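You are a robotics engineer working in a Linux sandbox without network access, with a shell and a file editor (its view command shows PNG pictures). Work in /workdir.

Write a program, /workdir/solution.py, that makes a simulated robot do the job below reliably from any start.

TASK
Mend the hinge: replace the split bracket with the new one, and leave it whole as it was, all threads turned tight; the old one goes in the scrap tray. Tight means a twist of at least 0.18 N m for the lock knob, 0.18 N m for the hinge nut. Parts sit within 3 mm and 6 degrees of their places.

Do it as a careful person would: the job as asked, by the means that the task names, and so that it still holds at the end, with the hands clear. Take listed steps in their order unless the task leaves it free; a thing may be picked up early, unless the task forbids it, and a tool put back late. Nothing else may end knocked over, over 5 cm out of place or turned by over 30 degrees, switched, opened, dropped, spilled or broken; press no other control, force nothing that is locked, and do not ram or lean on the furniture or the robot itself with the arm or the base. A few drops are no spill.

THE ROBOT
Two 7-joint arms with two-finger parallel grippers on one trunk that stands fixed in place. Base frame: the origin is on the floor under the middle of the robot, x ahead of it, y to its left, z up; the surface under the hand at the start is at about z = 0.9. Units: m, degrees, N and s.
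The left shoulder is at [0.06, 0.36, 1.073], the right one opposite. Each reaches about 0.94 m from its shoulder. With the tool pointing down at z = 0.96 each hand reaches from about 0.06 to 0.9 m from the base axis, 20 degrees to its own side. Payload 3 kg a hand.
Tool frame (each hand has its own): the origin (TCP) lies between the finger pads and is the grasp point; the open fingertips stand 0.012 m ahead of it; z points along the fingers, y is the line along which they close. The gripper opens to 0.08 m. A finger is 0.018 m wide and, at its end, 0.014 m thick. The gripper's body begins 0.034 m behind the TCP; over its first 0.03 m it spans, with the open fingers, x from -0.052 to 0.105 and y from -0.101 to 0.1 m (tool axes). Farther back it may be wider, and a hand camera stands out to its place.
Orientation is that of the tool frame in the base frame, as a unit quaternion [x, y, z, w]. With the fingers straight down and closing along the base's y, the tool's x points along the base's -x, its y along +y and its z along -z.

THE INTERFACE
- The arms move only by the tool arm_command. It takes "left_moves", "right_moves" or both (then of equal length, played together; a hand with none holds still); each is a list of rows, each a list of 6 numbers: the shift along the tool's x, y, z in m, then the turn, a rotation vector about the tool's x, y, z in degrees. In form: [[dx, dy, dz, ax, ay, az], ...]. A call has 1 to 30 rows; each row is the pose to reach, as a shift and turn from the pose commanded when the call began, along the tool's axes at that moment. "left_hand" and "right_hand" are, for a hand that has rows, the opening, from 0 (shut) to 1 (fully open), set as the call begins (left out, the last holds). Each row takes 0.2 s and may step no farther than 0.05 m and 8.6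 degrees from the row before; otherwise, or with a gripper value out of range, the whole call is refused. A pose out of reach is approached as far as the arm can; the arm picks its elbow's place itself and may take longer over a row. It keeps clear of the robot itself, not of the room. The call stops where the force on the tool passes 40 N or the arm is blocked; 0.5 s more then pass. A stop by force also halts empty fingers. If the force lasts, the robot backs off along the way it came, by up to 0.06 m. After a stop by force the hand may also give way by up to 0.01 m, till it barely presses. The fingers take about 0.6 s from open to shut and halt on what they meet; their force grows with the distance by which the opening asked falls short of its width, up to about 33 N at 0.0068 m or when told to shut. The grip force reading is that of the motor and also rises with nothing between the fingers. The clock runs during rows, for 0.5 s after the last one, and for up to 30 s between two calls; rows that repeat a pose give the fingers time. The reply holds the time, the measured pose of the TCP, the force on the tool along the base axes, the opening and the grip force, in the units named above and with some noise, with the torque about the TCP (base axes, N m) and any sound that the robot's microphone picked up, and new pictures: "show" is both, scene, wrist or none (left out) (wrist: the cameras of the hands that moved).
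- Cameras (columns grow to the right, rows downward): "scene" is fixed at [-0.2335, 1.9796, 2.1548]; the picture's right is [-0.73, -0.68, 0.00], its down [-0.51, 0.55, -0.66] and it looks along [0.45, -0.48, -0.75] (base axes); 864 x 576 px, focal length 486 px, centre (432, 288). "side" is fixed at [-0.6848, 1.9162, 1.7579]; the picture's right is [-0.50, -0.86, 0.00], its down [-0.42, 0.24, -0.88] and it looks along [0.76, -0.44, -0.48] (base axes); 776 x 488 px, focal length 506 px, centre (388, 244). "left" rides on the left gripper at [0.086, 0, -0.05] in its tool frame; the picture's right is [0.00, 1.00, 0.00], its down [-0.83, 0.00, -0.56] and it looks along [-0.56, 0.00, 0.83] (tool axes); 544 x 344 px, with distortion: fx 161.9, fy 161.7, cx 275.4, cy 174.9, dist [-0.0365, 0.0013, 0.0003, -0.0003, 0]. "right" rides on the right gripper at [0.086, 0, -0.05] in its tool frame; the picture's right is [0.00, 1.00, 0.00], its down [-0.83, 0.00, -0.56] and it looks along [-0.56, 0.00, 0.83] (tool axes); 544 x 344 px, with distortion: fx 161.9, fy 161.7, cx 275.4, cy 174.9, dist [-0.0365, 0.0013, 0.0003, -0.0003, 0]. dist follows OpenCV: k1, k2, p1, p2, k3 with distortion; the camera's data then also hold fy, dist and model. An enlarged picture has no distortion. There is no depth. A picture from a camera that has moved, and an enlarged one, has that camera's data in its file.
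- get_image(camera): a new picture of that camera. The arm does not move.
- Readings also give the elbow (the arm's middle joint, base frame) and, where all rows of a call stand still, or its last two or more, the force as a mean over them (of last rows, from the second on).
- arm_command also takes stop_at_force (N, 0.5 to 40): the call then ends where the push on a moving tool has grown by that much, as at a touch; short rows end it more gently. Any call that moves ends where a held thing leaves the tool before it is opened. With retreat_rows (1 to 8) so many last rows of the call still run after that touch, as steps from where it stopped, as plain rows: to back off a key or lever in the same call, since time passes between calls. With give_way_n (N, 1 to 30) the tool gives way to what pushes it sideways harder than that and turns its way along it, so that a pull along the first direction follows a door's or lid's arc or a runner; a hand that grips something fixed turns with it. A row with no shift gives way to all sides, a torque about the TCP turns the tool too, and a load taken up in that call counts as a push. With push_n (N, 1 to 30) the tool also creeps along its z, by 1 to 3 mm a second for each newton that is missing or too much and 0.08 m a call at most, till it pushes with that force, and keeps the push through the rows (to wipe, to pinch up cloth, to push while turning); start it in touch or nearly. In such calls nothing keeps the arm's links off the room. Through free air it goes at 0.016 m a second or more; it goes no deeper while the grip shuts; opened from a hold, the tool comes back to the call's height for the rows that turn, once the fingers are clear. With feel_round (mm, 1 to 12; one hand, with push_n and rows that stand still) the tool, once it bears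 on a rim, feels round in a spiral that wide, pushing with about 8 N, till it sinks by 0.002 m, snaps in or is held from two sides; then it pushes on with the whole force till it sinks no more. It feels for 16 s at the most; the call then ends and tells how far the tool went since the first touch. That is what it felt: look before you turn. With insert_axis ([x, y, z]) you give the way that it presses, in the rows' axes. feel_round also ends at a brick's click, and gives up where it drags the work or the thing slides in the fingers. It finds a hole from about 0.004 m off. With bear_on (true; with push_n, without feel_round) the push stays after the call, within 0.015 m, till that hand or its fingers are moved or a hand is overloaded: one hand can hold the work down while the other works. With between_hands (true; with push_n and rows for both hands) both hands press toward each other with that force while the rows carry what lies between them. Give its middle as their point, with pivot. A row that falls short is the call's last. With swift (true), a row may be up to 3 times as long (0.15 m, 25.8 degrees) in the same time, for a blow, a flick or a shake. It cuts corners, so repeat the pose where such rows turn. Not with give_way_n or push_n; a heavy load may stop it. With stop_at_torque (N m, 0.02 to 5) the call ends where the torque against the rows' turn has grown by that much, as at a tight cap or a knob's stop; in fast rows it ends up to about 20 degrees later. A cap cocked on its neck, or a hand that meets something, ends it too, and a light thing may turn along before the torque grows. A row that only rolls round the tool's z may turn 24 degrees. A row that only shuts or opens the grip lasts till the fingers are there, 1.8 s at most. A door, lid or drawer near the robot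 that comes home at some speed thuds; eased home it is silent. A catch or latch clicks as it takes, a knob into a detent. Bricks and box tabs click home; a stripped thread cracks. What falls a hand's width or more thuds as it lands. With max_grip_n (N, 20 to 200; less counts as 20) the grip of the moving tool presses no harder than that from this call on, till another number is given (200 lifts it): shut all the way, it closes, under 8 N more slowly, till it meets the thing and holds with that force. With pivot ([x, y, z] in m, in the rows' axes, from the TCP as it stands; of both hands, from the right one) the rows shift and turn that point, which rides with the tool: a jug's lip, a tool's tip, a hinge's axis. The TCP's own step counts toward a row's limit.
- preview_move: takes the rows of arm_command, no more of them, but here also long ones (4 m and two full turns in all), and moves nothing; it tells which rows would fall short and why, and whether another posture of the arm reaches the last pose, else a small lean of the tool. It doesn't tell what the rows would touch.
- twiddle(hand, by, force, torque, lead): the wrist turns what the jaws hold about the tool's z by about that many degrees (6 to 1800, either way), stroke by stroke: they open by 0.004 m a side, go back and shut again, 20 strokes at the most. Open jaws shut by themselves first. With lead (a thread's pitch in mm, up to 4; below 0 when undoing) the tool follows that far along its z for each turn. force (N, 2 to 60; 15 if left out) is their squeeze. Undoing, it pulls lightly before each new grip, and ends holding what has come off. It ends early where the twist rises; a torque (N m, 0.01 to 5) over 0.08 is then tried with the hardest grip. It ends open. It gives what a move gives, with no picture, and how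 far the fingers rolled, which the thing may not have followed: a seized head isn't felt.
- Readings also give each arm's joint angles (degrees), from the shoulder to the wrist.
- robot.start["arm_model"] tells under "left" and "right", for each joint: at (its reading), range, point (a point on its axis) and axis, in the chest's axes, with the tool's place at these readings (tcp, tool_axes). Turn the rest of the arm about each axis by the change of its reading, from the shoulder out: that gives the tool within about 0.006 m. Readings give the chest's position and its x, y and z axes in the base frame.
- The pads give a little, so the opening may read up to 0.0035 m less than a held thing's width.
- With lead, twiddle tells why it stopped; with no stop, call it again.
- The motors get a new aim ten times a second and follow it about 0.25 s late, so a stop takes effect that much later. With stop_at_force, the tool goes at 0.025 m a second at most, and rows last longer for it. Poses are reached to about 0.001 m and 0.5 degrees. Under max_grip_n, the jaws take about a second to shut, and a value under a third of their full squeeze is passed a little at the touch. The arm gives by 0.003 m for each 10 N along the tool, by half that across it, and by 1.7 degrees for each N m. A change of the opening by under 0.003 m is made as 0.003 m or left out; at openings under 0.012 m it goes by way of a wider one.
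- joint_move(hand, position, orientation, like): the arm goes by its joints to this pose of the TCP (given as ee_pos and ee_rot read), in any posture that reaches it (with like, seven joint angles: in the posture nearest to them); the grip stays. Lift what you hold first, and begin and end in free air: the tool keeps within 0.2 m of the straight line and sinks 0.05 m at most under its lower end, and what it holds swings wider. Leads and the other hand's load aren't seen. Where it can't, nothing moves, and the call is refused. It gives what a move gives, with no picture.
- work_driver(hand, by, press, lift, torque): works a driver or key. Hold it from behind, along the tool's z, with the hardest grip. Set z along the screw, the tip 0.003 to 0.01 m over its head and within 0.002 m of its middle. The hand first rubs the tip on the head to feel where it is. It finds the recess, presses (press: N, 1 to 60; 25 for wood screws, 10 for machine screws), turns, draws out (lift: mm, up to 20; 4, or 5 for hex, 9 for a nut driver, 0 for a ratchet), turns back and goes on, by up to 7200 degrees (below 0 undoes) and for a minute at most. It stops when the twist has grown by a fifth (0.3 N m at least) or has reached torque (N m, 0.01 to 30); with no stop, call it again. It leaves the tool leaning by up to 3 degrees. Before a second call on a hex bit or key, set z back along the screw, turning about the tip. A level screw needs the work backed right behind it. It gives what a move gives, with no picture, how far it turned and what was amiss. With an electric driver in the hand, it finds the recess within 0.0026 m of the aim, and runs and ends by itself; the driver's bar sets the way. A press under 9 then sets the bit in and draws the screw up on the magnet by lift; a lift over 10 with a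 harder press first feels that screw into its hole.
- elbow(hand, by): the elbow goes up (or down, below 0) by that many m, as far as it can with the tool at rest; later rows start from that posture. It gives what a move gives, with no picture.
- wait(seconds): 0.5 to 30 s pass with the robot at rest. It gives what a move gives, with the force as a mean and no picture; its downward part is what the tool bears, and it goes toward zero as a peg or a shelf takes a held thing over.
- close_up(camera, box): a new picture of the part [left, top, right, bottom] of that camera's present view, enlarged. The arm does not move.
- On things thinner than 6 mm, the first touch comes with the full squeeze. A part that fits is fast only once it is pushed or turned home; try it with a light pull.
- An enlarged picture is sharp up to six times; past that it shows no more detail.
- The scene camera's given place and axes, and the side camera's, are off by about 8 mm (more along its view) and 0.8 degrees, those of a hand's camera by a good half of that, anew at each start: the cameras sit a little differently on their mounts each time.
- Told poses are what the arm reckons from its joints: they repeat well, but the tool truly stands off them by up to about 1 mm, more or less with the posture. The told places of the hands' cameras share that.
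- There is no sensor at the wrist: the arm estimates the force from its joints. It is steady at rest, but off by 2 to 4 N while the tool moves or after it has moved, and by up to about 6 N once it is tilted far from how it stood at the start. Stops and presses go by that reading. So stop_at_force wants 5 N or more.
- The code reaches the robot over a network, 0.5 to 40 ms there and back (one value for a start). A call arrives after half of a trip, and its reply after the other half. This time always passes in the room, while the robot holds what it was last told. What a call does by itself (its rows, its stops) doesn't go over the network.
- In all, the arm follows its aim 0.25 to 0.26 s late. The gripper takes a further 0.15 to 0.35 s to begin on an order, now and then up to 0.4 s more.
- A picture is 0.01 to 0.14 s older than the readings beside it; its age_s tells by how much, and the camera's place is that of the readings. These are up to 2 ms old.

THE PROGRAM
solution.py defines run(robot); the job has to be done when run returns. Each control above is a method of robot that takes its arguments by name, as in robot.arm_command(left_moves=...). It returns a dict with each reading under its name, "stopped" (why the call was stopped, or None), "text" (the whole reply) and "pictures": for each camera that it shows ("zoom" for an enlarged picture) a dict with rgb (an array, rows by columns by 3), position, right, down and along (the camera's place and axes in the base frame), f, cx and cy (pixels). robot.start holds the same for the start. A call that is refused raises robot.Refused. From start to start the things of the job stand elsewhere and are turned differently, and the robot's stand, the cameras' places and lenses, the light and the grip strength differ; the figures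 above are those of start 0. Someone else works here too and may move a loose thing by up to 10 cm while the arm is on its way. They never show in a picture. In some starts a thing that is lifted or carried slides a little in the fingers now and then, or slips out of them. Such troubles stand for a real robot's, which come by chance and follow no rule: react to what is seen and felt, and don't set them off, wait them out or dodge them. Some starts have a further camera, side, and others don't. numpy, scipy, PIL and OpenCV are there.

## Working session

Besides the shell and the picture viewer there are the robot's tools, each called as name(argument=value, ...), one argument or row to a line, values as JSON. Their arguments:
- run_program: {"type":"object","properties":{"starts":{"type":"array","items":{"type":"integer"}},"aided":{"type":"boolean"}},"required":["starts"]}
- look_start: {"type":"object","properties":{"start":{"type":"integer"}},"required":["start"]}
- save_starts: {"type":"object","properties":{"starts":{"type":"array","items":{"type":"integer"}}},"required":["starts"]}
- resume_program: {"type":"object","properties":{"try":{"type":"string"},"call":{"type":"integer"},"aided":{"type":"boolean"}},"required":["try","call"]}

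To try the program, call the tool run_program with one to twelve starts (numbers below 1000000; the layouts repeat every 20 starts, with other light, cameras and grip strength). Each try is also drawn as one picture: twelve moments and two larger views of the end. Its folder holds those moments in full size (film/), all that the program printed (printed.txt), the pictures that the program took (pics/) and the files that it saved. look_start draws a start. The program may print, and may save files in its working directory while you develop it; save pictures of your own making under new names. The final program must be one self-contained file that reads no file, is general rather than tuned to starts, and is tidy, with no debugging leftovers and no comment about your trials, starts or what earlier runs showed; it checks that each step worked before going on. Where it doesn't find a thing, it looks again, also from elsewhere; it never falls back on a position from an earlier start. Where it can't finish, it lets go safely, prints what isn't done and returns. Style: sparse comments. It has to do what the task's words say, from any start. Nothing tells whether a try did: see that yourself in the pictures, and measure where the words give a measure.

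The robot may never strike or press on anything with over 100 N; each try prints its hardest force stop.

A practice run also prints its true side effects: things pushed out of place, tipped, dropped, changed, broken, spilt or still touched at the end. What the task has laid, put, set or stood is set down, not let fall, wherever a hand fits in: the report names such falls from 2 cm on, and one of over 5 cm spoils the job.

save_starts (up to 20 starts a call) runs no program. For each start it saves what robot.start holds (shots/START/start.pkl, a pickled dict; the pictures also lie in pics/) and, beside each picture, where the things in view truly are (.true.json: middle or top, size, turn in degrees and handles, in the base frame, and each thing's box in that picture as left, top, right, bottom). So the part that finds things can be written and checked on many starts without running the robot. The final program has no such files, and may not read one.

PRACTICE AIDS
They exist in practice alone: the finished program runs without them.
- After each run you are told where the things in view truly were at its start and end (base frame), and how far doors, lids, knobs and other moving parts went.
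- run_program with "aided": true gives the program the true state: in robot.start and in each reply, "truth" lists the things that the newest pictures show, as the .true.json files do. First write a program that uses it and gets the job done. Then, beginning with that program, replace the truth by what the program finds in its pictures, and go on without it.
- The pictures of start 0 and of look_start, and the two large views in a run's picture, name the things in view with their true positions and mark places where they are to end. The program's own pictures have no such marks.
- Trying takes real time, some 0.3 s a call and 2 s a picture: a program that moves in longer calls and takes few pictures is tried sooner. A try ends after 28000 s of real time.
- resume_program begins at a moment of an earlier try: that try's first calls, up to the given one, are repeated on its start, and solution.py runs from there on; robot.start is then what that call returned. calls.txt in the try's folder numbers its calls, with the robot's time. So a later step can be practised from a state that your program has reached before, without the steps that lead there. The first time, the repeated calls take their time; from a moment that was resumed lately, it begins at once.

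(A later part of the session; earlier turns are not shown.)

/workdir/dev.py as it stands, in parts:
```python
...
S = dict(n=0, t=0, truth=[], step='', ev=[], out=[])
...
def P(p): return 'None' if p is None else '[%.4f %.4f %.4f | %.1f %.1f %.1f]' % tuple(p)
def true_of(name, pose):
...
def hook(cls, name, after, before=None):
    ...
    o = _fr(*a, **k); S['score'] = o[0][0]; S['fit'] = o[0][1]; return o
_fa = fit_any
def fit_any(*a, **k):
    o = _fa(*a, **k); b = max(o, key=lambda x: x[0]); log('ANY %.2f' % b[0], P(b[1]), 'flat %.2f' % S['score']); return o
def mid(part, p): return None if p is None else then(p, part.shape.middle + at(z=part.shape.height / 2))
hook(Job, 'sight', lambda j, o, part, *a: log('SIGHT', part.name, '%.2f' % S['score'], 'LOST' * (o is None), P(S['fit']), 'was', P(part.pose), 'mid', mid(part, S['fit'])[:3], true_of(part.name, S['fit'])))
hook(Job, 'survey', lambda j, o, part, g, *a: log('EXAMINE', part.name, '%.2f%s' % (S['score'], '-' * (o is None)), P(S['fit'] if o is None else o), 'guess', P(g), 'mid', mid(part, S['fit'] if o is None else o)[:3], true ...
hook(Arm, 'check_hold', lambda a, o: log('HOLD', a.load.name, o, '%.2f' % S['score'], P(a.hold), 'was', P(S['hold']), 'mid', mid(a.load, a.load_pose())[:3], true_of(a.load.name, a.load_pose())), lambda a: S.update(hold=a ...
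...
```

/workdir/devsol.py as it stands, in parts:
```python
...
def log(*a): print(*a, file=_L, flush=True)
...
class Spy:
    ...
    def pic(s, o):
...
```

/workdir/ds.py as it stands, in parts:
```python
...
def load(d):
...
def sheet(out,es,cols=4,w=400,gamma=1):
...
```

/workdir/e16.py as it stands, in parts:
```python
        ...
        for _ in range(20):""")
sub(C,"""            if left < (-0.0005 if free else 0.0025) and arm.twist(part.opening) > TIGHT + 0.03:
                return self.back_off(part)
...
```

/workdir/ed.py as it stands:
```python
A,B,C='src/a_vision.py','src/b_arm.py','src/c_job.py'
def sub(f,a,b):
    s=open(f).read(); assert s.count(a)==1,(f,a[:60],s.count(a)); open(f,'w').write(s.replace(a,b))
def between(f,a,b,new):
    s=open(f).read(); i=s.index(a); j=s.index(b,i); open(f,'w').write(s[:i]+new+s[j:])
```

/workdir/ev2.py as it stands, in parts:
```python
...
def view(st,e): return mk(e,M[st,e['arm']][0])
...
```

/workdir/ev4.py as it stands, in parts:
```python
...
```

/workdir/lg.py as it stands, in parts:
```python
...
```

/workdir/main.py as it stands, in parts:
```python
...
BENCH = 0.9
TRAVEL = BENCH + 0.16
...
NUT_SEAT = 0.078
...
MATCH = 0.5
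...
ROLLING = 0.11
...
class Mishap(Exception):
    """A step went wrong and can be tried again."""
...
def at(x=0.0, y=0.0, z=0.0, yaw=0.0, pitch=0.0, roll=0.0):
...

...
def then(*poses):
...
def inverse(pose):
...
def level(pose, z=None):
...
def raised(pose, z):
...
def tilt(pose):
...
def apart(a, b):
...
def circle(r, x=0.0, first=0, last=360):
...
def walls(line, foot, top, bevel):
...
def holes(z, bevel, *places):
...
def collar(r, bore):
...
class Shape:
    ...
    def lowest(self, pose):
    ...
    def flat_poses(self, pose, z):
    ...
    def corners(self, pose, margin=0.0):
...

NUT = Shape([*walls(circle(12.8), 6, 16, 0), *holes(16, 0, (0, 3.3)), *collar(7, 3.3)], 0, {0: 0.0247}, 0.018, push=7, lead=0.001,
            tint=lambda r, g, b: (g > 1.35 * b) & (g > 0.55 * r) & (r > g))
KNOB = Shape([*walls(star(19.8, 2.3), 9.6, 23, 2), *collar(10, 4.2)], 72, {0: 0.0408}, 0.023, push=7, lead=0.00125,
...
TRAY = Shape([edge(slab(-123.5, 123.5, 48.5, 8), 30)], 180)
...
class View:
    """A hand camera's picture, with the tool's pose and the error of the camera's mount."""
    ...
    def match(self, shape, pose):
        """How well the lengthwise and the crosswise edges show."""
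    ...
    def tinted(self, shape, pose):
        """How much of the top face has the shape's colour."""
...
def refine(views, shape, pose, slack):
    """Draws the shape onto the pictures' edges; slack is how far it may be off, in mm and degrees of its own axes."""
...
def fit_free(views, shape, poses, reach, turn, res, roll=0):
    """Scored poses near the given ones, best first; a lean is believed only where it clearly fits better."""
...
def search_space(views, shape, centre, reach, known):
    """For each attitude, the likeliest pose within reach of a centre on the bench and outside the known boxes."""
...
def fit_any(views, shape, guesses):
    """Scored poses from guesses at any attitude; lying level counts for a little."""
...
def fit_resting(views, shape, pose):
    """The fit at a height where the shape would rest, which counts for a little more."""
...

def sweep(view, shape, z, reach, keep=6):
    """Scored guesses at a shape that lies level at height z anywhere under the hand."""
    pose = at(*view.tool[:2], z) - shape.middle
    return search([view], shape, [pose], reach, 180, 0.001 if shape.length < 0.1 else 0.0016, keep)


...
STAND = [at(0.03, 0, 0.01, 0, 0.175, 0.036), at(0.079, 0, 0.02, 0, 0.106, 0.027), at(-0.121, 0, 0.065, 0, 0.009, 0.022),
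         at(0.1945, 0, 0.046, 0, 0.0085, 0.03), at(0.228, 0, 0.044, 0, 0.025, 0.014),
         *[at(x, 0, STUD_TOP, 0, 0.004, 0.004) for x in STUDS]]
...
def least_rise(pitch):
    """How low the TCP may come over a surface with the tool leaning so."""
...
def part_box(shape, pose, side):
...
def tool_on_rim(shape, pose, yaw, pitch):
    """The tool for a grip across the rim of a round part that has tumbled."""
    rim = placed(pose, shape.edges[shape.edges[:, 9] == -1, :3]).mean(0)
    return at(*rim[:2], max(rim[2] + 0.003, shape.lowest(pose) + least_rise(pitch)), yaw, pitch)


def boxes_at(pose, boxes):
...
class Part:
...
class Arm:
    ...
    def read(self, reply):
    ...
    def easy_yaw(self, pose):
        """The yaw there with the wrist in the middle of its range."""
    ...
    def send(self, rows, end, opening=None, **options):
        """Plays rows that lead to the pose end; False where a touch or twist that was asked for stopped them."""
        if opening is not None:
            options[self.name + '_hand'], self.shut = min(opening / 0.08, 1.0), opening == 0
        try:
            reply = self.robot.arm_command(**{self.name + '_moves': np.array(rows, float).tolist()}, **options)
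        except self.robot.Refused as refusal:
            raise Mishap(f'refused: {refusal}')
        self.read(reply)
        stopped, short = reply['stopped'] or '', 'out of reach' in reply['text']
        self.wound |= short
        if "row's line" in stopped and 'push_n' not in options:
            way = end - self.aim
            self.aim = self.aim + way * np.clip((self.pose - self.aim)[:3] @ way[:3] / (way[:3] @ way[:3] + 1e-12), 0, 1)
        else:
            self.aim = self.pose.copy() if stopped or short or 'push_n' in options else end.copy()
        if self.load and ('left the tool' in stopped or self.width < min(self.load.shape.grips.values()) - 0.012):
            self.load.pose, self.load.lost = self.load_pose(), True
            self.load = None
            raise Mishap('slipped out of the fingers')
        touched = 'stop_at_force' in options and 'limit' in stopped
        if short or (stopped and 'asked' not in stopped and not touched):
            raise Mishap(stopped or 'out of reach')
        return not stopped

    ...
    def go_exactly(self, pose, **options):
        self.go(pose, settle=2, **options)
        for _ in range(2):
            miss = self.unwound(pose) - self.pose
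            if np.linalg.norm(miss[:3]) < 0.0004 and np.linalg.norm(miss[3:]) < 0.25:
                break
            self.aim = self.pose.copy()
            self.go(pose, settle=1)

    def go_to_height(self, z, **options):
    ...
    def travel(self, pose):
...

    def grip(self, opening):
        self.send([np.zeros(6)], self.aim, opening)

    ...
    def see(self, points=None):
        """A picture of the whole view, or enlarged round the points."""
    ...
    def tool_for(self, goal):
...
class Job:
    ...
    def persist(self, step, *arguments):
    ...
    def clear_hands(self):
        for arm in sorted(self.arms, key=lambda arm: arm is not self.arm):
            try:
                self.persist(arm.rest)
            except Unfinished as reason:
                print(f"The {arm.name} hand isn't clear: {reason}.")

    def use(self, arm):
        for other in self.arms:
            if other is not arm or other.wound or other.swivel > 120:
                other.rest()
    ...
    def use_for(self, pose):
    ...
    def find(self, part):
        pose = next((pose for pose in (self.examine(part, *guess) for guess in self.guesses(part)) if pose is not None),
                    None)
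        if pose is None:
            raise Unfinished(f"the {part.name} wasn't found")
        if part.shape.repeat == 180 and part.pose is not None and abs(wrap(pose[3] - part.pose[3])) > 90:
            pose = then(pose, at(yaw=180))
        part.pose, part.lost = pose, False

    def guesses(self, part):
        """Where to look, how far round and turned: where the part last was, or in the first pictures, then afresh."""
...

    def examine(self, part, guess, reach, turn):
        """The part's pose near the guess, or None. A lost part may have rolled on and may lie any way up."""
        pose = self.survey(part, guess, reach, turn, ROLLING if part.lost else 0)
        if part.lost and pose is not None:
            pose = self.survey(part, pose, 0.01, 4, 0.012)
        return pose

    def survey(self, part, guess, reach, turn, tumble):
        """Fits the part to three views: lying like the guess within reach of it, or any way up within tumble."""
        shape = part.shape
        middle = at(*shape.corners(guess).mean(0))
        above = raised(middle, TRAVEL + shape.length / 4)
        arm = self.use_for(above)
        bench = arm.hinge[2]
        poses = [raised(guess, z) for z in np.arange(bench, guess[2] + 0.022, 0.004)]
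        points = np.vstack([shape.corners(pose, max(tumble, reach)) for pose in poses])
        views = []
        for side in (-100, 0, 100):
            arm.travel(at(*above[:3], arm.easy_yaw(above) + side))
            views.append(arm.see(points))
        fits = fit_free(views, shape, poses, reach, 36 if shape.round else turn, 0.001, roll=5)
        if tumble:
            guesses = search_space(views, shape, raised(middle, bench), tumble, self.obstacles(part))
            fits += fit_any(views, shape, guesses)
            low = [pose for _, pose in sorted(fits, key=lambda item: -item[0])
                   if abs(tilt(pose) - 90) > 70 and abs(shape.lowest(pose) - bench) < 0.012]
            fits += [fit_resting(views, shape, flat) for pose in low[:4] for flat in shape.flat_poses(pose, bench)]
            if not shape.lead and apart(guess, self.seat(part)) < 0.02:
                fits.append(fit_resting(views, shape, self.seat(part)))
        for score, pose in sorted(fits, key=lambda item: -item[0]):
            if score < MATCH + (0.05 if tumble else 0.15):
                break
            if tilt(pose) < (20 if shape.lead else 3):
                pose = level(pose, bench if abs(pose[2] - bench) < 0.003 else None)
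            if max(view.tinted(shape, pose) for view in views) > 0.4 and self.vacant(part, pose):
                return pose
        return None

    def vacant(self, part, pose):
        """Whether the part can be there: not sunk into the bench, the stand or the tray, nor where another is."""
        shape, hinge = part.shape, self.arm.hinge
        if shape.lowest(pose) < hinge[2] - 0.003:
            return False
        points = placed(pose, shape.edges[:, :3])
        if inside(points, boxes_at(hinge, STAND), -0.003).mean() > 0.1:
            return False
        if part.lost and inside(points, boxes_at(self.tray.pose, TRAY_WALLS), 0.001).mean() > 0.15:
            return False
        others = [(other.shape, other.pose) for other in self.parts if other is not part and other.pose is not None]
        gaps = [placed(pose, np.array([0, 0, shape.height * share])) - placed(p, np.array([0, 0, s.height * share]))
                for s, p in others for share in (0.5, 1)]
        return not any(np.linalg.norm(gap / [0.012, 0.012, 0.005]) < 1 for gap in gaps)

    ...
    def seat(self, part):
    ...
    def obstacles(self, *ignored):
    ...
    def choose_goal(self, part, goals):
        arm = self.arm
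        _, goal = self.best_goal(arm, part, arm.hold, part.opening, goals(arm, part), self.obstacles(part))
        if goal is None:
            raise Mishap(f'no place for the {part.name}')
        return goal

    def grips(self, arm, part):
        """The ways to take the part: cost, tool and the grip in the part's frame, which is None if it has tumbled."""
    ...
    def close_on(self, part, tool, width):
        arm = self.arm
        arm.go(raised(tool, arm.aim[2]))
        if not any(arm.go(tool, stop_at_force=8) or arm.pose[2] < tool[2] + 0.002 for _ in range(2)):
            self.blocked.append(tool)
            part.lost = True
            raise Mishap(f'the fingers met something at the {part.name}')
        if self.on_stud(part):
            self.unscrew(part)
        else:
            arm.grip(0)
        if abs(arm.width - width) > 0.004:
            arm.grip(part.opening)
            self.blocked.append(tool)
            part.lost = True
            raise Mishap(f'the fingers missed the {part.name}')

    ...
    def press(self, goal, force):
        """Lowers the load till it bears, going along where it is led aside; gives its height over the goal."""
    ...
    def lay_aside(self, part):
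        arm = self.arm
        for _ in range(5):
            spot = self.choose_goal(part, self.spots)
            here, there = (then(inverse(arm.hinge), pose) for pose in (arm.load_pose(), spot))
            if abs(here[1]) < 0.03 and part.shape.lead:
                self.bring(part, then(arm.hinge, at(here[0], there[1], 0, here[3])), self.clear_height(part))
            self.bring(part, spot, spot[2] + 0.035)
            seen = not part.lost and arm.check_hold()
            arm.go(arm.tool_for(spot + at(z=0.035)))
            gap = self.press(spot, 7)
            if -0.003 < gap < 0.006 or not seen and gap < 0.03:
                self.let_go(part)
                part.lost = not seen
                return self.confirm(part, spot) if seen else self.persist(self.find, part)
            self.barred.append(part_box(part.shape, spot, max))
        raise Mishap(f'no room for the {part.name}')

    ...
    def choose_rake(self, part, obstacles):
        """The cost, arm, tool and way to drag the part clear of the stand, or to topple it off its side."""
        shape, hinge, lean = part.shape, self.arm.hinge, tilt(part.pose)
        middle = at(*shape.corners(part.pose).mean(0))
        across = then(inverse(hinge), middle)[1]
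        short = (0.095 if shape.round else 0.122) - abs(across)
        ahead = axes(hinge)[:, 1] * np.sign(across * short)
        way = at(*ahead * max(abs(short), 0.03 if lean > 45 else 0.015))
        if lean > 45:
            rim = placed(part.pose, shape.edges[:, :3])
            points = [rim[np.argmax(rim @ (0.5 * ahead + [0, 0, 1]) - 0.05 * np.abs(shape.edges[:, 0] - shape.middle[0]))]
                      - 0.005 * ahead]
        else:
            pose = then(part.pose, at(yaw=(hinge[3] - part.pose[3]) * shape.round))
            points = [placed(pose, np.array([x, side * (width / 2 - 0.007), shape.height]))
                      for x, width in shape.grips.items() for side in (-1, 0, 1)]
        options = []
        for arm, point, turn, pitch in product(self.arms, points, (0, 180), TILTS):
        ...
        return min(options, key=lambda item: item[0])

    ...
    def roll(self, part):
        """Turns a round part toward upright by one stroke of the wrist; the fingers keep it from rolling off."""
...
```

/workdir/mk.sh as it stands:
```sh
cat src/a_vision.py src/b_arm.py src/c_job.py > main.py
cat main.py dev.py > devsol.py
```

```bash
cd /workdir && sed -i '2,4d' e16.py && sed -i 's/> TIGHT + 0.03:/> TIGHT + 0.08:/' e16.py && python3 e16.py && sh mk.sh; python3 ev4.py 016_start126 'handle' 130 | head -12;  python3 lg.py 016_start126 322 341 130 | grep -v "^SIGHT" | tail -9; echo; python3 ev4.py 016_start127 'inner' 130 | head -9; echo; python3 lg.py 016_start129 222 236 130 | cut -c1-130 | tail -7; echo;  python3 ev4.py 016_start134 'fit the inner' 130 | head -19
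```

```text
272 TAKE handle right [-0.068 0 0] [555 -039 952 | 90 0 0]
286 DROP handle at [ 3. 10. 95.] -> [-72. -19. 50.] yaw -116 tilt 34
286 MISHAP slipped out of the fingers
296 ANY 0.70 [598 -054 910 | 63 25 25] flat 0.60
296 EXAMINE handle 0.60 [598 -054 910 | 63 25 25] mid [ 574 -0.112 0.95 ] TRUE [0.574 -0.112 0.95] yaw -116 tilt 34
303 ANY 0.86 [597 -054 910 | 63 25 22] flat 0.88
303 EXAMINE handle 0.88 [597 -053 910 | 63 25 25] mid [ 573 -0.112 0.95 ] TRUE [0.574 -0.112 0.95] yaw -116 tilt 34
307 TAKE handle left [-0.09 180 15] [597 -053 910 | 63 25 25]
341 MISHAP no place for the handle
341 MISHAP no place for the handle
341 MISHAP no place for the handle
341 MISHAP no place for the handle
MISHAP no place for the handle arm
MISHAP no place for the handle arm
MISHAP no place for the handle arm
MISHAP no place for the handle arm
MISHAP no place for the handle arm
MISHAP no place for the handle arm
MISHAP no place for the handle arm
MISHAP no place for the handle arm
FAIL no place for the handle arm

191 TAKE nut right [0 240 0] [505 068 977 | 89 0 0]
221 DROP nut at [ 59. 36. 110.] -> [59. 53. 13.] yaw 90 tilt 90
221 MISHAP slipped out of the fingers
232 ANY 0.89 [417 180 901 | -27 20 8] flat 0.47
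232 EXAMINE nut 0.47 [420 176 924 | -150 4 -175] mid [420 175 916] TRUE [0.421 0.175 0.908] yaw -178 tilt 0
239 ANY 0.96 [421 175 900 | -45 0 0] flat 0.32
239 EXAMINE nut 0.32- [419 176 929 | -150 4 -175] mid [420 176 921] TRUE [0.421 0.175 0.908] yaw -178 tilt 0
246 ANY 0.88 [421 175 900 | -120 0 0] flat 0.37
246 EXAMINE nut 0.37 [421 175 922 | -60 2 179] mid [421 175 914] TRUE [0.421 0.175 0.908] yaw -178 tilt 0

#232 l 6r [0 0 74 0 0 0] -> [308.9 410.0 934.6 | -89.7 0 0.2] w40.8 F [0 0 0] M-0.06 J-63,67,66
#233 l 2r [0 0 24 0 0 0] {force: 7} -> [309.1 409.7 914.4 | -89.7 0.1 0.2] w40.8 F [0 -1 0] M-0.13 J-67,77,78 !2 F changed
PRESS gap -000.2 load [309.2 409.7 899.9 | -89.7 0.1 0.2] goal [309.8 409.8 900.1 | -90 0 0]
#234 l 1r [0 0 0 0 0 0] {hand: 0.6} -> [308.4 410.4 914.6 | -89.7 0.1 0.2] w47.6 F [1 -2 0] M-0.05 J-67,77,78
#235 l 7r [0 0 -5.6 0 54 0] -> [309.7 410.7 915.4 | -89.7 3.6 -0.1] w47.6 F [0 0 0] M-0.11 J-65,80,79
MISHAP out of reach
#236 l 4r [9.2 -0.2 -144.3 0 0 0] -> [310.1 410.3 1059.6 | -89.7 3.7 0] w47.6 F [0 1 -1] M-0.23 J-67,45,43

829 TAKE nut left [0 345 0] [532 286 899 | 0 0 0]
843 DROP nut at [ 90. 24. 111.] -> [87. 51. 8.] yaw 92 tilt 180
843 MISHAP slipped out of the fingers
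854 ANY 0.81 [603 147 895 | 120 0 0] flat 0.83
854 EXAMINE nut 0.83 [603 147 899 | 44 0 0] mid [603 147 907] TRUE [0.604 0.147 0.908] yaw 92 tilt 180
861 ANY 0.97 [604 147 915 | 120 0 179] flat 0.72
861 EXAMINE nut 0.72 [604 147 915 | 120 0 180] mid [604 147 907] TRUE [0.604 0.147 0.908] yaw 92 tilt 180
861 LANE room nut
861 RAKE nut [604 147 915 | 120 0 180]
879 ANY 0.93 [591 148 895 | 150 0 0] flat 0.94
879 EXAMINE nut 0.94 [590 148 900 | 150 0 0] mid [590 148 908] TRUE [0.592 0.148 0.908] yaw 92 tilt 180
889 ANY 0.96 [591 148 915 | 135 1 179] flat 0.71
889 EXAMINE nut 0.71 [591 148 915 | 150 0 180] mid [591 0.148 907] TRUE [0.592 0.148 0.908] yaw 92 tilt 180
890 TURN_UP nut [591 148 915 | 150 0 180]
907 TURNED [510 281 916 | 18 58 111] w 024
913 TURNED [510 268 905 | -58 18 11] w 009
921 ANY 0.98 [569 284 899 | 27 0 0] flat 0.55
921 EXAMINE nut 0.55 [569 284 922 | -150 -1 -179] mid [569 284 914] TRUE [0.569 0.284 0.908] yaw -42 tilt 0
928 ANY 0.98 [569 284 899 | 45 0 0] flat 0.32
```

```bash
cd /workdir && cat ds.py | head -30; python3 lg.py 016_start134 901 914 130 | cut -c1-125; grep -n "^HOLD handle" runs/016_start126/log.txt | tail -1 | cut -c1-200
```

```text
import pickle,cv2,numpy as np,glob
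def load(d):
    out=[]
    with open(d+'/data.pkl','rb') as f:
        while True:
            try: e=pickle.load(f)
            except EOFError: break
            out.append(e)
    return out
def pic(e):
    p=dict(e['pic']); p['rgb']=cv2.imdecode(p['rgb'],1); return p
def sheet(out,es,cols=4,w=400,gamma=1):
    from mont import mont
    ims=[]
    for e in es:
        im=pic(e)['rgb'][...,::-1].copy() if isinstance(e,dict) else e
        if gamma!=1: im=(255*(im/255.)**gamma).astype('u1')
        if isinstance(e,dict): cv2.putText(im,e['tag']+' '+e['arm'][0],(4,20),0,0.7,(0,255,0),2)
        ims.append(im)
    mont(out,ims,cols,w)
#901 l 2r [8.2 0 22.6 0 0 0] {force: 7} -> [509.8 285.2 916.9 | -89.7 -19.9 -0.2] w24.8 F [-2 -2 2] M0.19 J26,-21,33 !2 F cha
PRESS gap 000.0 load [509.7 285.2 899.7 | -89.8 0.1 -0.2] goal [510.1 285.2 899.7 | -90 0 0]
#902 l 1r [0 0 0 0 0 0] {hand: 0.4} -> [509.8 285.2 916.9 | -89.7 -19.9 -0.2] w32 F [-2 -1 2] M0.19 J26,-21,33
#903 l 10r [-0.9 0 -2.5 0 74 0] -> [510.1 284.5 920.5 | -89.7 54.1 0.2] w32 F [-1 1 1] M-0.29 J37,-11,-46
#904 l 1r [0 0 0 0 0 0] {hand: 0} -> [509.8 285.4 919.1 | -89.9 54.4 -0.1] w24.5 F [0 0 0] M-0.19 J37,-11,-46
#905 l 1r [12.1 0 -8.8 0 0 0] -> [509.9 285.8 934.1 | -89.9 54.4 -0.1] w24.5 F [0 1 -1] M-0.23 J37,-11,-46
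#906 l 10r [4 0 -2.9 0 -79 0] -> [509.8 284.7 939.3 | -89.5 -24.9 -0.2] w24.5 F [-2 -1 0] M0.13 J27,-23,36
#907 l 3r [9.4 0 20.2 0 0 0] -> [509.5 285.2 916.7 | -89.6 -24.8 -0.3] w24.5 F [-2 -1 2] M0.25 J27,-23,40
TURNED [510.1 281.3 916.6 | 18.3 58.2 111.2] w 024.5
#908 l 1r [0 0 0 0 0 0] {hand: 0.4} -> [509.6 285.3 916.7 | -89.6 -24.8 -0.3] w31.6 F [-2 -1 3] M0.25 J27,-23,40
#909 l 10r [-14.2 0 4.1 0 79 0] -> [509.1 271.3 918.7 | -90.1 54.2 -0.2] w31.6 F [1 1 1] M-0.09 J44,-17,-44
#910 l 1r [0 0 0 0 0 0] {hand: 0} -> [509.8 270.8 919.2 | -90.1 54.3 -0.3] w9.2 F [1 1 1] M-0.11 J44,-17,-44
#911 l 1r [12.1 0 -8.8 0 0 0] -> [509.6 271.0 933.8 | -90.1 54.3 -0.3] w9.2 F [0 1 -2] M-0.34 J44,-17,-44
#912 l 10r [4 0 -2.9 0 -79 0] -> [509.8 270.3 938.9 | -89.9 -25.1 -0.1] w9.2 F [-2 -2 0] M0.15 J34,-28,36
#913 l 3r [9.4 0 20.2 0 0 0] -> [511.0 271.1 932.0 | -90.1 -25.4 0.3] w9.2 F [-9 -4 40] M0.22 J33,-28,39
TURNED [510.1 268.4 905.9 | -58.1 18.9 11.4] w 009.2
#914 l 1r [0 0 0 0 0 0] {hand: 0.46} -> [511.8 271.5 932.1 | -90.1 -25.4 0.3] w37.1 F [-1 -2 1] M0.13 J33,-28,38
442:HOLD handle arm True 0.69 [-0.0835 0.0001 -0.0253 | 179.5 12.4 -0.2] was [-0.0838 0.0004 -0.0247 | 179.5 12.4 -0.2] mid [ 0.567  -0.2337  0.9444]  TRUE [0.568, -0.234, 0.947] yaw -180.0 tilt 2
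```

```bash
cd /workdir && python3 lg.py 016_start126 312 341 150 | grep -v "^SIGHT\|^MISHAP\|^STEP" | cut -c1-140 | tail -22
```

```text
#324 l 1r [-0.2 0.1 0 0 0 0] -> [408.2 -187.6 913.8 | -88.7 12.1 -0.1] w21.6 F [-1 1 2] M0.11 J48,13,-14
#325 l 1r [-2.5 0 11.5 0 0 0] {force: 7} -> [408.0 -187.7 913.8 | -88.7 12.1 -0.1] w21.6 F [-1 1 3] M0.07 J48,13,-14 !1 F changed
PRESS gap 007.8 load [407.0 -100.8 906.7 | 90.2 0.3 0.1] goal [407.1 -099.6 899.4 | 90 0 0]
#326 l 5r [18.5 -0.1 -84.2 0 0 0] -> [408.1 -187.1 1000.4 | -88.7 12.1 -0.3] w21.6 F [0 -1 0] M-0.01 J47,14,-12
#327 l 6r [77.2 61.4 16.9 0 0 0] -> [468.1 -106.7 999.4 | -88.7 12.1 -0.3] w21.6 F [0 0 0] M-0.04 J40,12,-12
#328 l 5r [-12.7 0 57.6 0 0 0] -> [467.5 -107.2 940.5 | -88.7 12.1 -0.3] w21.6 F [1 3 1] M0.16 J40,12,-13
HOLD handle arm True 0.68 [-083.8 000.4 -024.7 | 179.5 12.4 -0.2] was [-083.5 001.0 -025.1 | 178.9 12.4 -0.3] mid [ 466.9 -093.8 944.3] TRUE
#330 l 1r [-0.3 -0.2 0.4 -0.1 0 0.5] -> [467.5 -107.2 940.2 | -89.2 12.1 -0.2] w21.6 F [0 3 3] M0.13 J40,12,-14
#331 l 2r [-8.4 0 38.1 0 0 0] {force: 7} -> [467.5 -107.5 913.6 | -89.2 12 -0.1] w21.6 F [-2 0 2] M0.10 J40,11,-14 !2 F changed
#332 l 1r [-0.8 0 -0.2 0 0 0] -> [467.2 -108.1 913.5 | -89.2 12 -0.1] w21.6 F [-2 1 0] M0.08 J40,11,-14
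#333 l 1r [-2.6 0 11.8 0 0 0] {force: 7} -> [466.9 -108.2 913.5 | -89.2 12 -0.1] w21.6 F [-2 0 0] M0.06 J40,12,-14 !1 F changed
PRESS gap 007.9 load [466.0 -021.1 906.8 | 90.3 0.4 0] goal [467.1 -019.6 899.4 | 90 0 0]
#334 l 5r [18.5 -0.1 -84 0 0 0] -> [467.5 -107.7 999.4 | -89.2 12 -0.1] w21.6 F [0 1 0] M-0.01 J39,13,-12
#335 l 12r [-124.1 85 -27.4 -19.3 0.1 87.9] -> [553.7 -234.3 1000.1 | -179.4 12.4 0.1] w21.6 F [-2 1 0] M-0.05 J36,24,-29
#336 l 5r [-12.7 0 57.6 0 0 0] -> [553.8 -234.4 941.2 | -179.4 12.5 0.1] w21.6 F [-1 0 0] M-0.11 J36,22,-31
HOLD handle arm True 0.69 [-083.5 000.1 -025.3 | 179.5 12.4 -0.2] was [-083.8 000.4 -024.7 | 179.5 12.4 -0.2] mid [ 0.567 -233.7 944.4] TRUE
#338 l 1r [0.3 0.2 -0.6 0 0 0] -> [553.7 -234.4 941.7 | -179.4 12.5 0.1] w21.6 F [-1 0 0] M-0.08 J36,22,-31
#339 l 2r [-8.4 0 38.1 0 0 0] {force: 7} -> [553.6 -233.4 934.9 | -179.3 12.4 -0.2] w21.6 F [0 1 1] M-0.19 J36,22,-31 !1 F changed
#340 l 1r [-0.3 -0.6 -0.1 0 0 0] -> [553.4 -233.9 934.9 | -179.4 12.5 -0.1] w21.6 F [0 2 2] M-0.15 J36,22,-31
#341 l 2r [-7 0 31.9 0 0 0] {force: 7} -> [553.3 -233.1 934.9 | -179.4 12.5 -0.1] w21.6 F [1 1 3] M-0.04 J36,22,-31 !1 F changed
PRESS gap 028.7 load [640.3 -232.3 928.3 | 0.1 -0.1 0] goal [640.8 -233.4 899.4 | 0 0 0]
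FAIL no place for the handle arm
```

```bash
cd /workdir && cat > rp.py <<'EOF'
"""rp.py run_start n shape  x y : replays the wide search on the three pictures ending at call n"""
import sys,ds,numpy as np,main as m
from main import *
np.set_printoptions(precision=3,suppress=True,linewidth=200)
def views(d,n):
    es=[e for e in ds.load('runs/'+d) if e['n']<=n][-3:]
    return [View(ds.pic(e),e['tool'],e['mount']) for e in es],es
if __name__=='__main__':
  for d,n,c,other,true in (('016_start127',232,(0.469,0.069),(0.421,0.175),(0.453,0.069,0.913)),('016_start134',921,(0.51,0.268),(0.569,0.284),(0.515,0.271,0.913))):
    V,es=views(d,n); h=es[-1]['hinge']; print([e['n'] for e in es])
    ds.sheet(f'v/rp{d[-3:]}.png',es,3,420)
    for tall in (0,1):
        known=boxes_at(h,STAND)+[part_box(NUT,at(*other,0.9),max)+at(z=0.1*tall,pitch=0.004*tall,roll=0.004*tall)]
        g=list(search_space(V,NUT,at(*c,0.9),ROLLING,known))
        print(' guesses near',sum(np.linalg.norm(then(p,at(z=0.008))[:3]-true)<0.008 for p in g),len(g))
        F=sorted(fit_any(V,NUT,g),key=lambda x:-x[0])
        print(' ',[(round(float(s),2),then(p,at(z=0.008))[:3],round(tilt(p))) for s,p in F[:3]])
    best=max((refine(V,NUT,then(at(*true,y,90),at(z=-0.008)),(3,3,3,4,8,8)) for y in range(0,360,15)),key=lambda x:x[0]); print('  truth',best[0],then(best[1],at(z=0.008)))
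EOF
OMP_NUM_THREADS=1 python3 rp.py; python3 -c "
from mont import mont; import cv2,numpy as np
cv2.imwrite('v/rp.png',np.vstack([cv2.imread('v/rp127.png'),cv2.imread('v/rp134.png')]))"
```

```text
[228, 230, 232]
 guesses near 3 16
  [(0.85, array([0.421, 0.176, 0.908]), 0), (0.85, array([0.421, 0.176, 0.908]), 0), (0.85, array([0.421, 0.176, 0.908]), 0)]
 guesses near 11 16
  [(0.52, array([0.452, 0.07 , 0.915]), 131), (0.5, array([0.454, 0.068, 0.924]), 71), (0.5, array([0.449, 0.068, 0.911]), 32)]
  truth 0.5404491192420581 [  0.454   0.07    0.915 -15.     83.129 164.877]
[917, 919, 921]
 guesses near 5 16
  [(0.98, array([0.569, 0.284, 0.907]), 0), (0.98, array([0.569, 0.284, 0.907]), 0), (0.98, array([0.569, 0.284, 0.907]), 0)]
 guesses near 9 16
  [(0.57, array([0.515, 0.271, 0.913]), 142), (0.56, array([0.515, 0.272, 0.913]), 142), (0.54, array([0.512, 0.272, 0.912]), 75)]
  truth 0.6226348144759918 [  0.516   0.271   0.913 -30.     82.343 152.341]
```

View /workdir/v/rp.png

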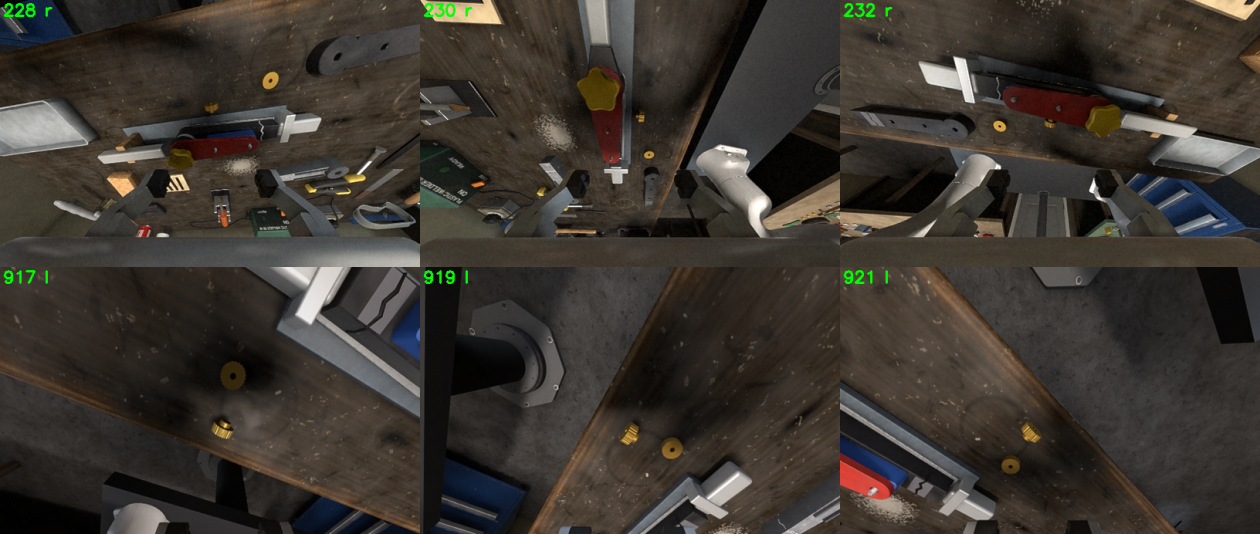

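```bash
cd /workdir && cat > rim.py <<'EOF'
import glob,re,numpy as np
for d in sorted(glob.glob('runs/01[2-6]_*')):
    n=0; out=[]
    try: L=open(d+'/log.txt').read().split('\n')
    except: continue
    for i,l in enumerate(L):
        m=re.match(r'  #(\d+)',l)
        if m: n=int(m[1])
        m=re.match(r'EXAMINE (?:\w+ )?(?:hinge )?(nut|knob|ring) (\S+) \[([^\]]*)\] guess \[([^\]]*)\] mid \[([^\]]*)\] +TRUE \[([^\]]*)\] yaw \S+ tilt (\d+)',l)
        if m and 20<int(m[7])<160:
            t=np.array(eval(m[6])); g=np.array(m[4].replace('|','').split(),float); mid=np.array(m[5].split(),float); p=np.array(m[3].replace('|','').split(),float)
            if np.linalg.norm(g[:2]-t[:2])<0.025:
                tl=np.degrees(np.arccos(np.cos(np.radians(p[4]))*np.cos(np.radians(p[5]))))
                out.append('#%d %s %s%s e%.0f t%s/%.0f'%(n,m[1],L[i-1][4:8],'-'*m[2].endswith('-'),1000*np.linalg.norm(mid-t),m[7],tl))
    if out: print(d[5:],'; '.join(out[:6]))
EOF
python3 rim.py
```

```text
012_start11 #491 ring 0.63 e87 t90/0
012_start14 #107 nut 0.84 e3 t40/0; #115 nut 0.92 e4 t40/0; #123 nut 0.93 e1 t40/36; #211 knob 0.92 e3 t47/43
012_start15 #476 ring 0.83 e2 t60/59
014_start1 #130 nut 0.62 e1 t90/89; #137 nut 0.63 e1 t90/89
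014_start2 #153 nut 0.55- e5 t90/0; #167 nut 0.71 e2 t90/90; #370 knob 0.88 e2 t46/49
014_start4 #482 nut 0.95 e1 t42/42; #502 nut 0.92 e2 t42/35; #509 nut 0.94 e0 t42/41; #525 nut 0.92 e2 t41/33; #532 nut 0.95 e1 t41/40; #548 nut 0.93 e2 t41/33
014_start8 #135 nut 0.64 e136 t90/90
014_start9 #145 nut 0.58 e1 t90/138; #152 nut 0.72 e1 t90/90
016_start120 #549 knob 0.60 e11 t90/91
016_start134 #398 knob 0.89 e2 t47/50
```

```bash
cd /workdir && cat > e17.py <<'EOF'
from ed import *
sub(A,'''def sweep(view''','''def fit_on_rim(views, shape, pose, z):
    """The fit of a disc that stands on its rim at height z, about where the pose has it."""
    core = at(z=0.6 * shape.height)
    poses = (then(at(*then(pose, core)[:2], z + shape.width / 2, turn, 90), -core) for turn in range(0, 360, 30))
    score, pose = max((refine(views, shape, p, (1, 3, 3, 0, 0, 10)) for p in poses), key=lambda item: item[0])
    return score + 0.04, pose


def sweep(view''')
between(C,"    def examine(self","    def vacant(self",'''    def examine(self, part, guess, reach, turn):
        """The part's pose near the guess, or None. A lost part may have rolled on and may lie any way up."""
        if not part.lost:
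            return next(self.survey(part, guess, reach, turn, 0, MATCH + 0.15), None)
        rough = islice(self.survey(part, guess, reach, turn, ROLLING, MATCH), 2)
        return next((pose for near in rough for pose in self.survey(part, near, 0.01, 4, 0.012, MATCH + 0.05)), None)

    def survey(self, part, guess, reach, turn, tumble, least):
        """The part's likely poses in three views: lying like the guess within reach of it, any way up within tumble."""
        shape = part.shape
        middle = at(*shape.corners(guess).mean(0))
        above = raised(middle, TRAVEL + shape.length / 4)
        arm = self.use_for(above)
        bench = arm.hinge[2]
        poses = [raised(guess, z) for z in np.arange(bench, guess[2] + 0.022, 0.004)]
        points = np.vstack([shape.corners(pose, max(tumble, reach)) for pose in poses])
        views, told = [], []
        for side in (-100, 0, 100):
            arm.travel(at(*above[:3], arm.easy_yaw(above) + side))
            views.append(arm.see(points))
        fits = fit_free(views, shape, poses, reach, 36 if shape.round else turn, 0.001, roll=5)
        if tumble:
            fits += self.tumbled_fits(part, views, raised(middle, bench), tumble, fits)
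        for score, pose in sorted(fits, key=lambda item: -item[0]):
            if tilt(pose) < (20 if shape.lead else 3):
                pose = level(pose, bench if abs(pose[2] - bench) < 0.003 else None)
            fresh = score > least and all(apart(pose, other) > 0.02 for other in told)
            if fresh and max(view.tinted(shape, pose) for view in views) > 0.4 and self.vacant(part, pose):
                told.append(pose)
                yield pose

    def tumbled_fits(self, part, views, centre, reach, level_fits):
        """Scored poses at any attitude round a centre on the bench, and the ways to rest that lie near the best."""
        shape, bench = part.shape, centre[2]
        columns = [part_box(shape, twin.pose, max) + at(0, 0, 0.1, 0, 0.004, 0.004) for twin in self.twins(part)]
        fits = fit_any(views, shape, search_space(views, shape, centre, reach, self.obstacles(part) + columns))
        low = [pose for _, pose in sorted(fits + level_fits, key=lambda item: -item[0])
               if abs(shape.lowest(pose) - bench) < 0.012 and self.vacant(part, pose + at(z=0.005))]
        for pose in [pose for pose in low if abs(tilt(pose) - 90) > 70][:4]:
            fits += [fit_resting(views, shape, flat) for flat in shape.flat_poses(pose, bench)]
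        if shape is NUT:
            fits += [fit_on_rim(views, shape, pose, bench) for pose in low[:3]]
        if not shape.lead and apart(centre, then(self.seat(part), shape.middle)) < 0.02:
            fits.append(fit_resting(views, shape, self.seat(part)))
        return fits

    def twins(self, part):
        return [other for other in self.parts if other.shape is part.shape and other is not part]

''')
sub(C,"""        others = [(other.shape, other.pose) for other""","""        if any(apart(shape.corners(pose).mean(0), twin.pose) < 0.012 for twin in self.twins(part)):
            return False
        others = [(other.shape, other.pose) for other""")
# set down a load that the fingertips overhang; never run out of spots
sub(C,"""            gap = self.press(spot, 7)
            if -0.003 < gap < 0.006 or not seen and gap < 0.03:""","""            overhang = max(spot[2] + least_rise(arm.aim[4]) - arm.tool_for(spot)[2], 0)
            gap = self.press(spot, 7)
            if -0.003 < gap < 0.006 + overhang or not seen and gap < 0.03:""")
sub(C,"""        if goal is None:
            raise Mishap(f'no place""","""        if goal is None:
            self.barred.clear()
            raise Mishap(f'no place""")
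sub(C,"""        for _ in range(2):
            self.roll(part)
""","""        self.barred.append(at(*spot[:2], BENCH + 0.05, 0, 0.04, 0.04))
        for _ in range(2):
            self.roll(part)
        self.barred.pop()
""")
sub(C,"""        arm.grip(0)
        attitude = then(inverse(arm.aim), part.pose)
""","""        arm.grip(0)
        if abs(arm.width - shape.grips[0]) > 0.005:
            self.barred.pop()
            raise Mishap(f'the fingers missed the {part.name}')
        attitude = then(inverse(arm.aim), part.pose)
""")
s=open('dev.py').read()
a=s.index("hook(Job, 'survey'"); b=s.index("\n",a)
s=s[:a]+'''_sv = Job.survey
def _survey(j, part, g, *a):
    k = 0
    for o in _sv(j, part, g, *a):
        k += 1; log('EXAMINE', part.name, 'ok', P(o), 'guess', P(g), 'mid', mid(part, o)[:3], true_of(part.name, o)); yield o
    if not k: log('EXAMINE', part.name, '%.2f-' % S['score'], 'guess', P(g), true_of(part.name, g))
Job.survey = _survey
hook(Job, 'tumbled_fits', lambda j, o, *a: log('ANY %.2f' % max(x[0] for x in o), P(max(o, key=lambda x: x[0])[1]), 'flat %.2f' % S['score']))'''+s[b:]
a=s.index("_fa = fit_any"); b=s.index("def mid(")
s=s[:a]+s[b:]
open('dev.py','w').write(s)
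EOF
python3 e17.py && sh mk.sh && cat > rp2.py <<'EOF'
import sys,re,rp,numpy as np,main as m
from main import *
class R: pass
def job(h,other):
    J=m.Job.__new__(m.Job); J.arm=R(); J.arm.hinge=h
    a=Part('nut',NUT,at(.058,0,NUT_SEAT),lost=True); b=Part('nut2',NUT,pose=other); J.parts=[a,b]; J.tray=Part('t',TRAY,pose=then(h,at(-.35,.065))); return J,a
C=[('014_start1',130,1),('014_start1',137,0),('014_start2',153,1),('014_start2',167,0),('014_start9',145,1),('014_start9',152,0),('016_start127',232,1),('016_start134',921,1),('016_start127',295,0),('016_start127',288,1),('016_start134',955,1),('016_start134',962,1)]
for d,n,wide in C[int(sys.argv[1])::2]:
    V,es=rp.views(d,n); h=es[-1]['hinge']; c=es[-1]['tool']
    T={tuple(t['centre']):t for e in es for t in e['truth'] if t['name']=='hinge nut'}
    rim=[k for k,t in T.items() if 20<t['tilt']<160]; up=[k for k,t in T.items() if t['tilt']<5]
    J,a=job(h,at(*up[0][:2],up[0][2]-.008) if up else at(0,0,.9))
    F=sorted(J.tumbled_fits(a,V,at(*c[:2],h[2]),ROLLING if wide else 0.012,[]),key=lambda x:-x[0])
    F=[(s,p) for s,p in F if max(v.tinted(NUT,p) for v in V)>.4 and J.vacant(a,p)]
    print(d,n,wide,[(round(float(s),2),round(1000*min([np.linalg.norm(then(p,at(z=.008))[:3]-r) for r in rim]+[1])),round(tilt(p))) for s,p in F[:4]],flush=True)
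EOF
OMP_NUM_THREADS=1 python3 rp2.py 0 > t1.txt 2>&1 & OMP_NUM_THREADS=1 python3 rp2.py 1 > t2.txt 2>&1; wait; cat t1.txt t2.txt
```

```text
014_start1 130 1 [(0.68, 1, 90), (0.68, 1, 90), (0.68, 102, 90), (0.62, 1, 89)]
014_start2 153 1 [(0.55, 2, 136), (0.54, 4, 90), (0.53, 6, 90), (0.53, 1, 90)]
014_start9 145 1 [(0.67, 1, 90), (0.67, 1, 90), (0.66, 1, 90), (0.58, 1, 139)]
016_start127 232 1 [(0.52, 2, 131), (0.52, 11, 71), (0.52, 5, 90), (0.51, 1, 90)]
016_start127 295 0 [(0.37, 285, 90), (0.36, 288, 63), (0.36, 289, 90), (0.36, 293, 104)]
016_start134 955 1 [(0.58, 164, 90), (0.56, 163, 90), (0.52, 160, 90), (0.46, 161, 129)]
014_start1 137 0 [(0.69, 1, 90), (0.69, 1, 90), (0.63, 1, 89), (0.53, 6, 90)]
014_start2 167 0 [(0.78, 2, 90), (0.78, 2, 90), (0.71, 2, 90), (0.61, 7, 90)]
014_start9 152 0 [(0.79, 1, 90), (0.79, 1, 90), (0.79, 1, 90), (0.72, 1, 90)]
016_start134 921 1 [(0.61, 0, 90), (0.61, 0, 90), (0.56, 1, 142), (0.56, 1, 142)]
016_start127 288 1 [(0.51, 227, 180), (0.51, 343, 0), (0.51, 343, 0), (0.51, 343, 0)]
016_start134 962 1 [(0.42, 342, 58), (0.41, 334, 0), (0.4, 334, 9), (0.32, 327, 0)]
```

```bash
cd /workdir && cat > e18.py <<'EOF'
from ed import *
sub(C,"ROLLING, MATCH), 2)","ROLLING, MATCH - 0.05), 2)")
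sub(B,"""    return at(*rim[:2], max(rim[2] + 0.003, shape.lowest(pose) + least_rise(pitch)), yaw, pitch)
""","""    height = max(rim[2] + 0.003, shape.lowest(pose) + least_rise(pitch))
    return then(at(*rim[:2], height, yaw), at(0.005 * np.sin(np.radians(pitch)), pitch=pitch))
""")
sub(A,"""NUT = Shape([*walls(circle(12.8), 6, 16, 0), *holes(16, 0, (0, 3.3)), *collar(7, 3.3)], 0, {0: 0.0247}, 0.018, push=7, lead=0.001,
            tint=lambda r, g, b: (g > 1.35 * b) & (g > 0.55 * r) & (r > g))""",
"""NUT = Shape([*walls(circle(12.8), 6, 16, 0), *holes(16, 0, (0, 3.3)), *collar(7, 3.3)], 0, {0: 0.0247}, 0.018,
            push=7, lead=0.001, tint=lambda r, g, b: (g > 1.35 * b) & (g > 0.55 * r) & (r > g))""")
sub(B,"""            self.aim = self.aim + way * np.clip((self.pose - self.aim)[:3] @ way[:3] / (way[:3] @ way[:3] + 1e-12), 0, 1)
""","""            share = (self.pose - self.aim)[:3] @ way[:3] / (way[:3] @ way[:3] + 1e-12)
            self.aim = self.aim + way * np.clip(share, 0, 1)
""")
sub(C,"""            points = [rim[np.argmax(rim @ (0.5 * ahead + [0, 0, 1]) - 0.05 * np.abs(shape.edges[:, 0] - shape.middle[0]))]
                      - 0.005 * ahead]
""","""            leverage = rim @ (0.5 * ahead + [0, 0, 1]) - 0.05 * np.abs(shape.edges[:, 0] - shape.middle[0])
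            points = [rim[leverage.argmax()] - 0.005 * ahead]
""")
sub(C,"""        pose = next((pose for pose in (self.examine(part, *guess) for guess in self.guesses(part)) if pose is not None),
                    None)
        if pose is None:
            raise Unfinished""","""        for guess in self.guesses(part):
            pose = self.examine(part, *guess)
            if pose is not None:
                break
        else:
            raise Unfinished""")
sub(C,'''"""Runs the fastener down. The felt twist is noisy: it has to be well over the mark, or over it twice running."""''',
 '''"""Runs the fastener down. The felt twist is noisy: it has to be far over the mark, or over it twice."""''')
sub(C,"""            try:
                self.persist(arm.rest)
            except Unfinished as reason:
                print(f"The {arm.name} hand isn't clear: {reason}.")
""","""            try:
                self.persist(arm.rest)
            except Unfinished as reason:
                print(f"The {arm.name} hand had to let go where it was: {reason}.")
                with suppress(Mishap):
                    arm.abandon()
""")
sub(B,"""    def grip(self, opening):""","""    def abandon(self):
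        \"\"\"Lowers any load till it bears, lets go and rises.\"\"\"
        if self.load:
            self.load = None
            self.go_to_height(BENCH + 0.012, stop_at_force=7)
        self.grip(self.width + 0.012)
        self.go_to_height(TRAVEL)

    def grip(self, opening):""")
EOF
python3 e18.py && sh mk.sh && awk 'length>120{print FILENAME": "FNR": "length}' main.py; python3 -m pyflakes main.py 2>&1 | head; (OMP_NUM_THREADS=1 W=200 timeout 560 python3 mock.py 0.25 21 22 23 24 25 26 > t1.txt 2>&1 & OMP_NUM_THREADS=1 W=200 timeout 560 python3 mock.py 0.25 33 34 35 36 37 38 > t2.txt 2>&1; wait; cat t1.txt t2.txt | sed -E 's/ out:.*\[/ [/' )
```

```text
python3.13: No module named pyflakes
21 t 1004 calls 583 pics 171 cpu 275 ok ['SLIP cheek', '! slipped out of the fingers', 'JM', 'SLIP old', '! slipped out of the fingers', 'RAKE hinge cheek', 'RAKE hinge cheek', 'MOVE cheek', 'RAKE hinge cheek', 'MOVE cheek', 'MOVE knob', '!
22 t 847 calls 491 pics 137 cpu 87 ok ['SLIP ring', '! slipped out of the fingers', 'MOVE ring', 'JM', 'MOVE ring', "! the friction ring isn't where it"]
23 t 936 calls 531 pics 170 cpu 186 ok ['MOVE nutB', 'MOVE nutA', 'MOVE handle', 'MOVE spacer', '! the spacer block hangs askew', 'SLIP spacer', '! slipped out of the fingers', 'SLIP spacer', '! slipped out of the fingers', "! the handle a
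33 t 828 calls 472 pics 122 cpu 73 ok ['SLIP nutA', '! slipped out of the fingers', 'MOVE nutA']
34 t 914 calls 523 pics 170 cpu 285 ok ['MOVE new', 'SLIP knob', '! slipped out of the fingers', 'MOVE knob', '! the fingers missed the lock knob', "! the new bracket isn't where it w", 'MOVE new', 'MOVE new', "! the new bracket isn't wher
35 t 754 calls 431 pics 110 cpu 54 ok []
```

```bash
cd /workdir && cp main.py solution.py && cp -r src src_bak3 && cp main.py final_v1.py && python3 -c "import ast;ast.parse(open('solution.py').read())"
```

```text
(no output)
```

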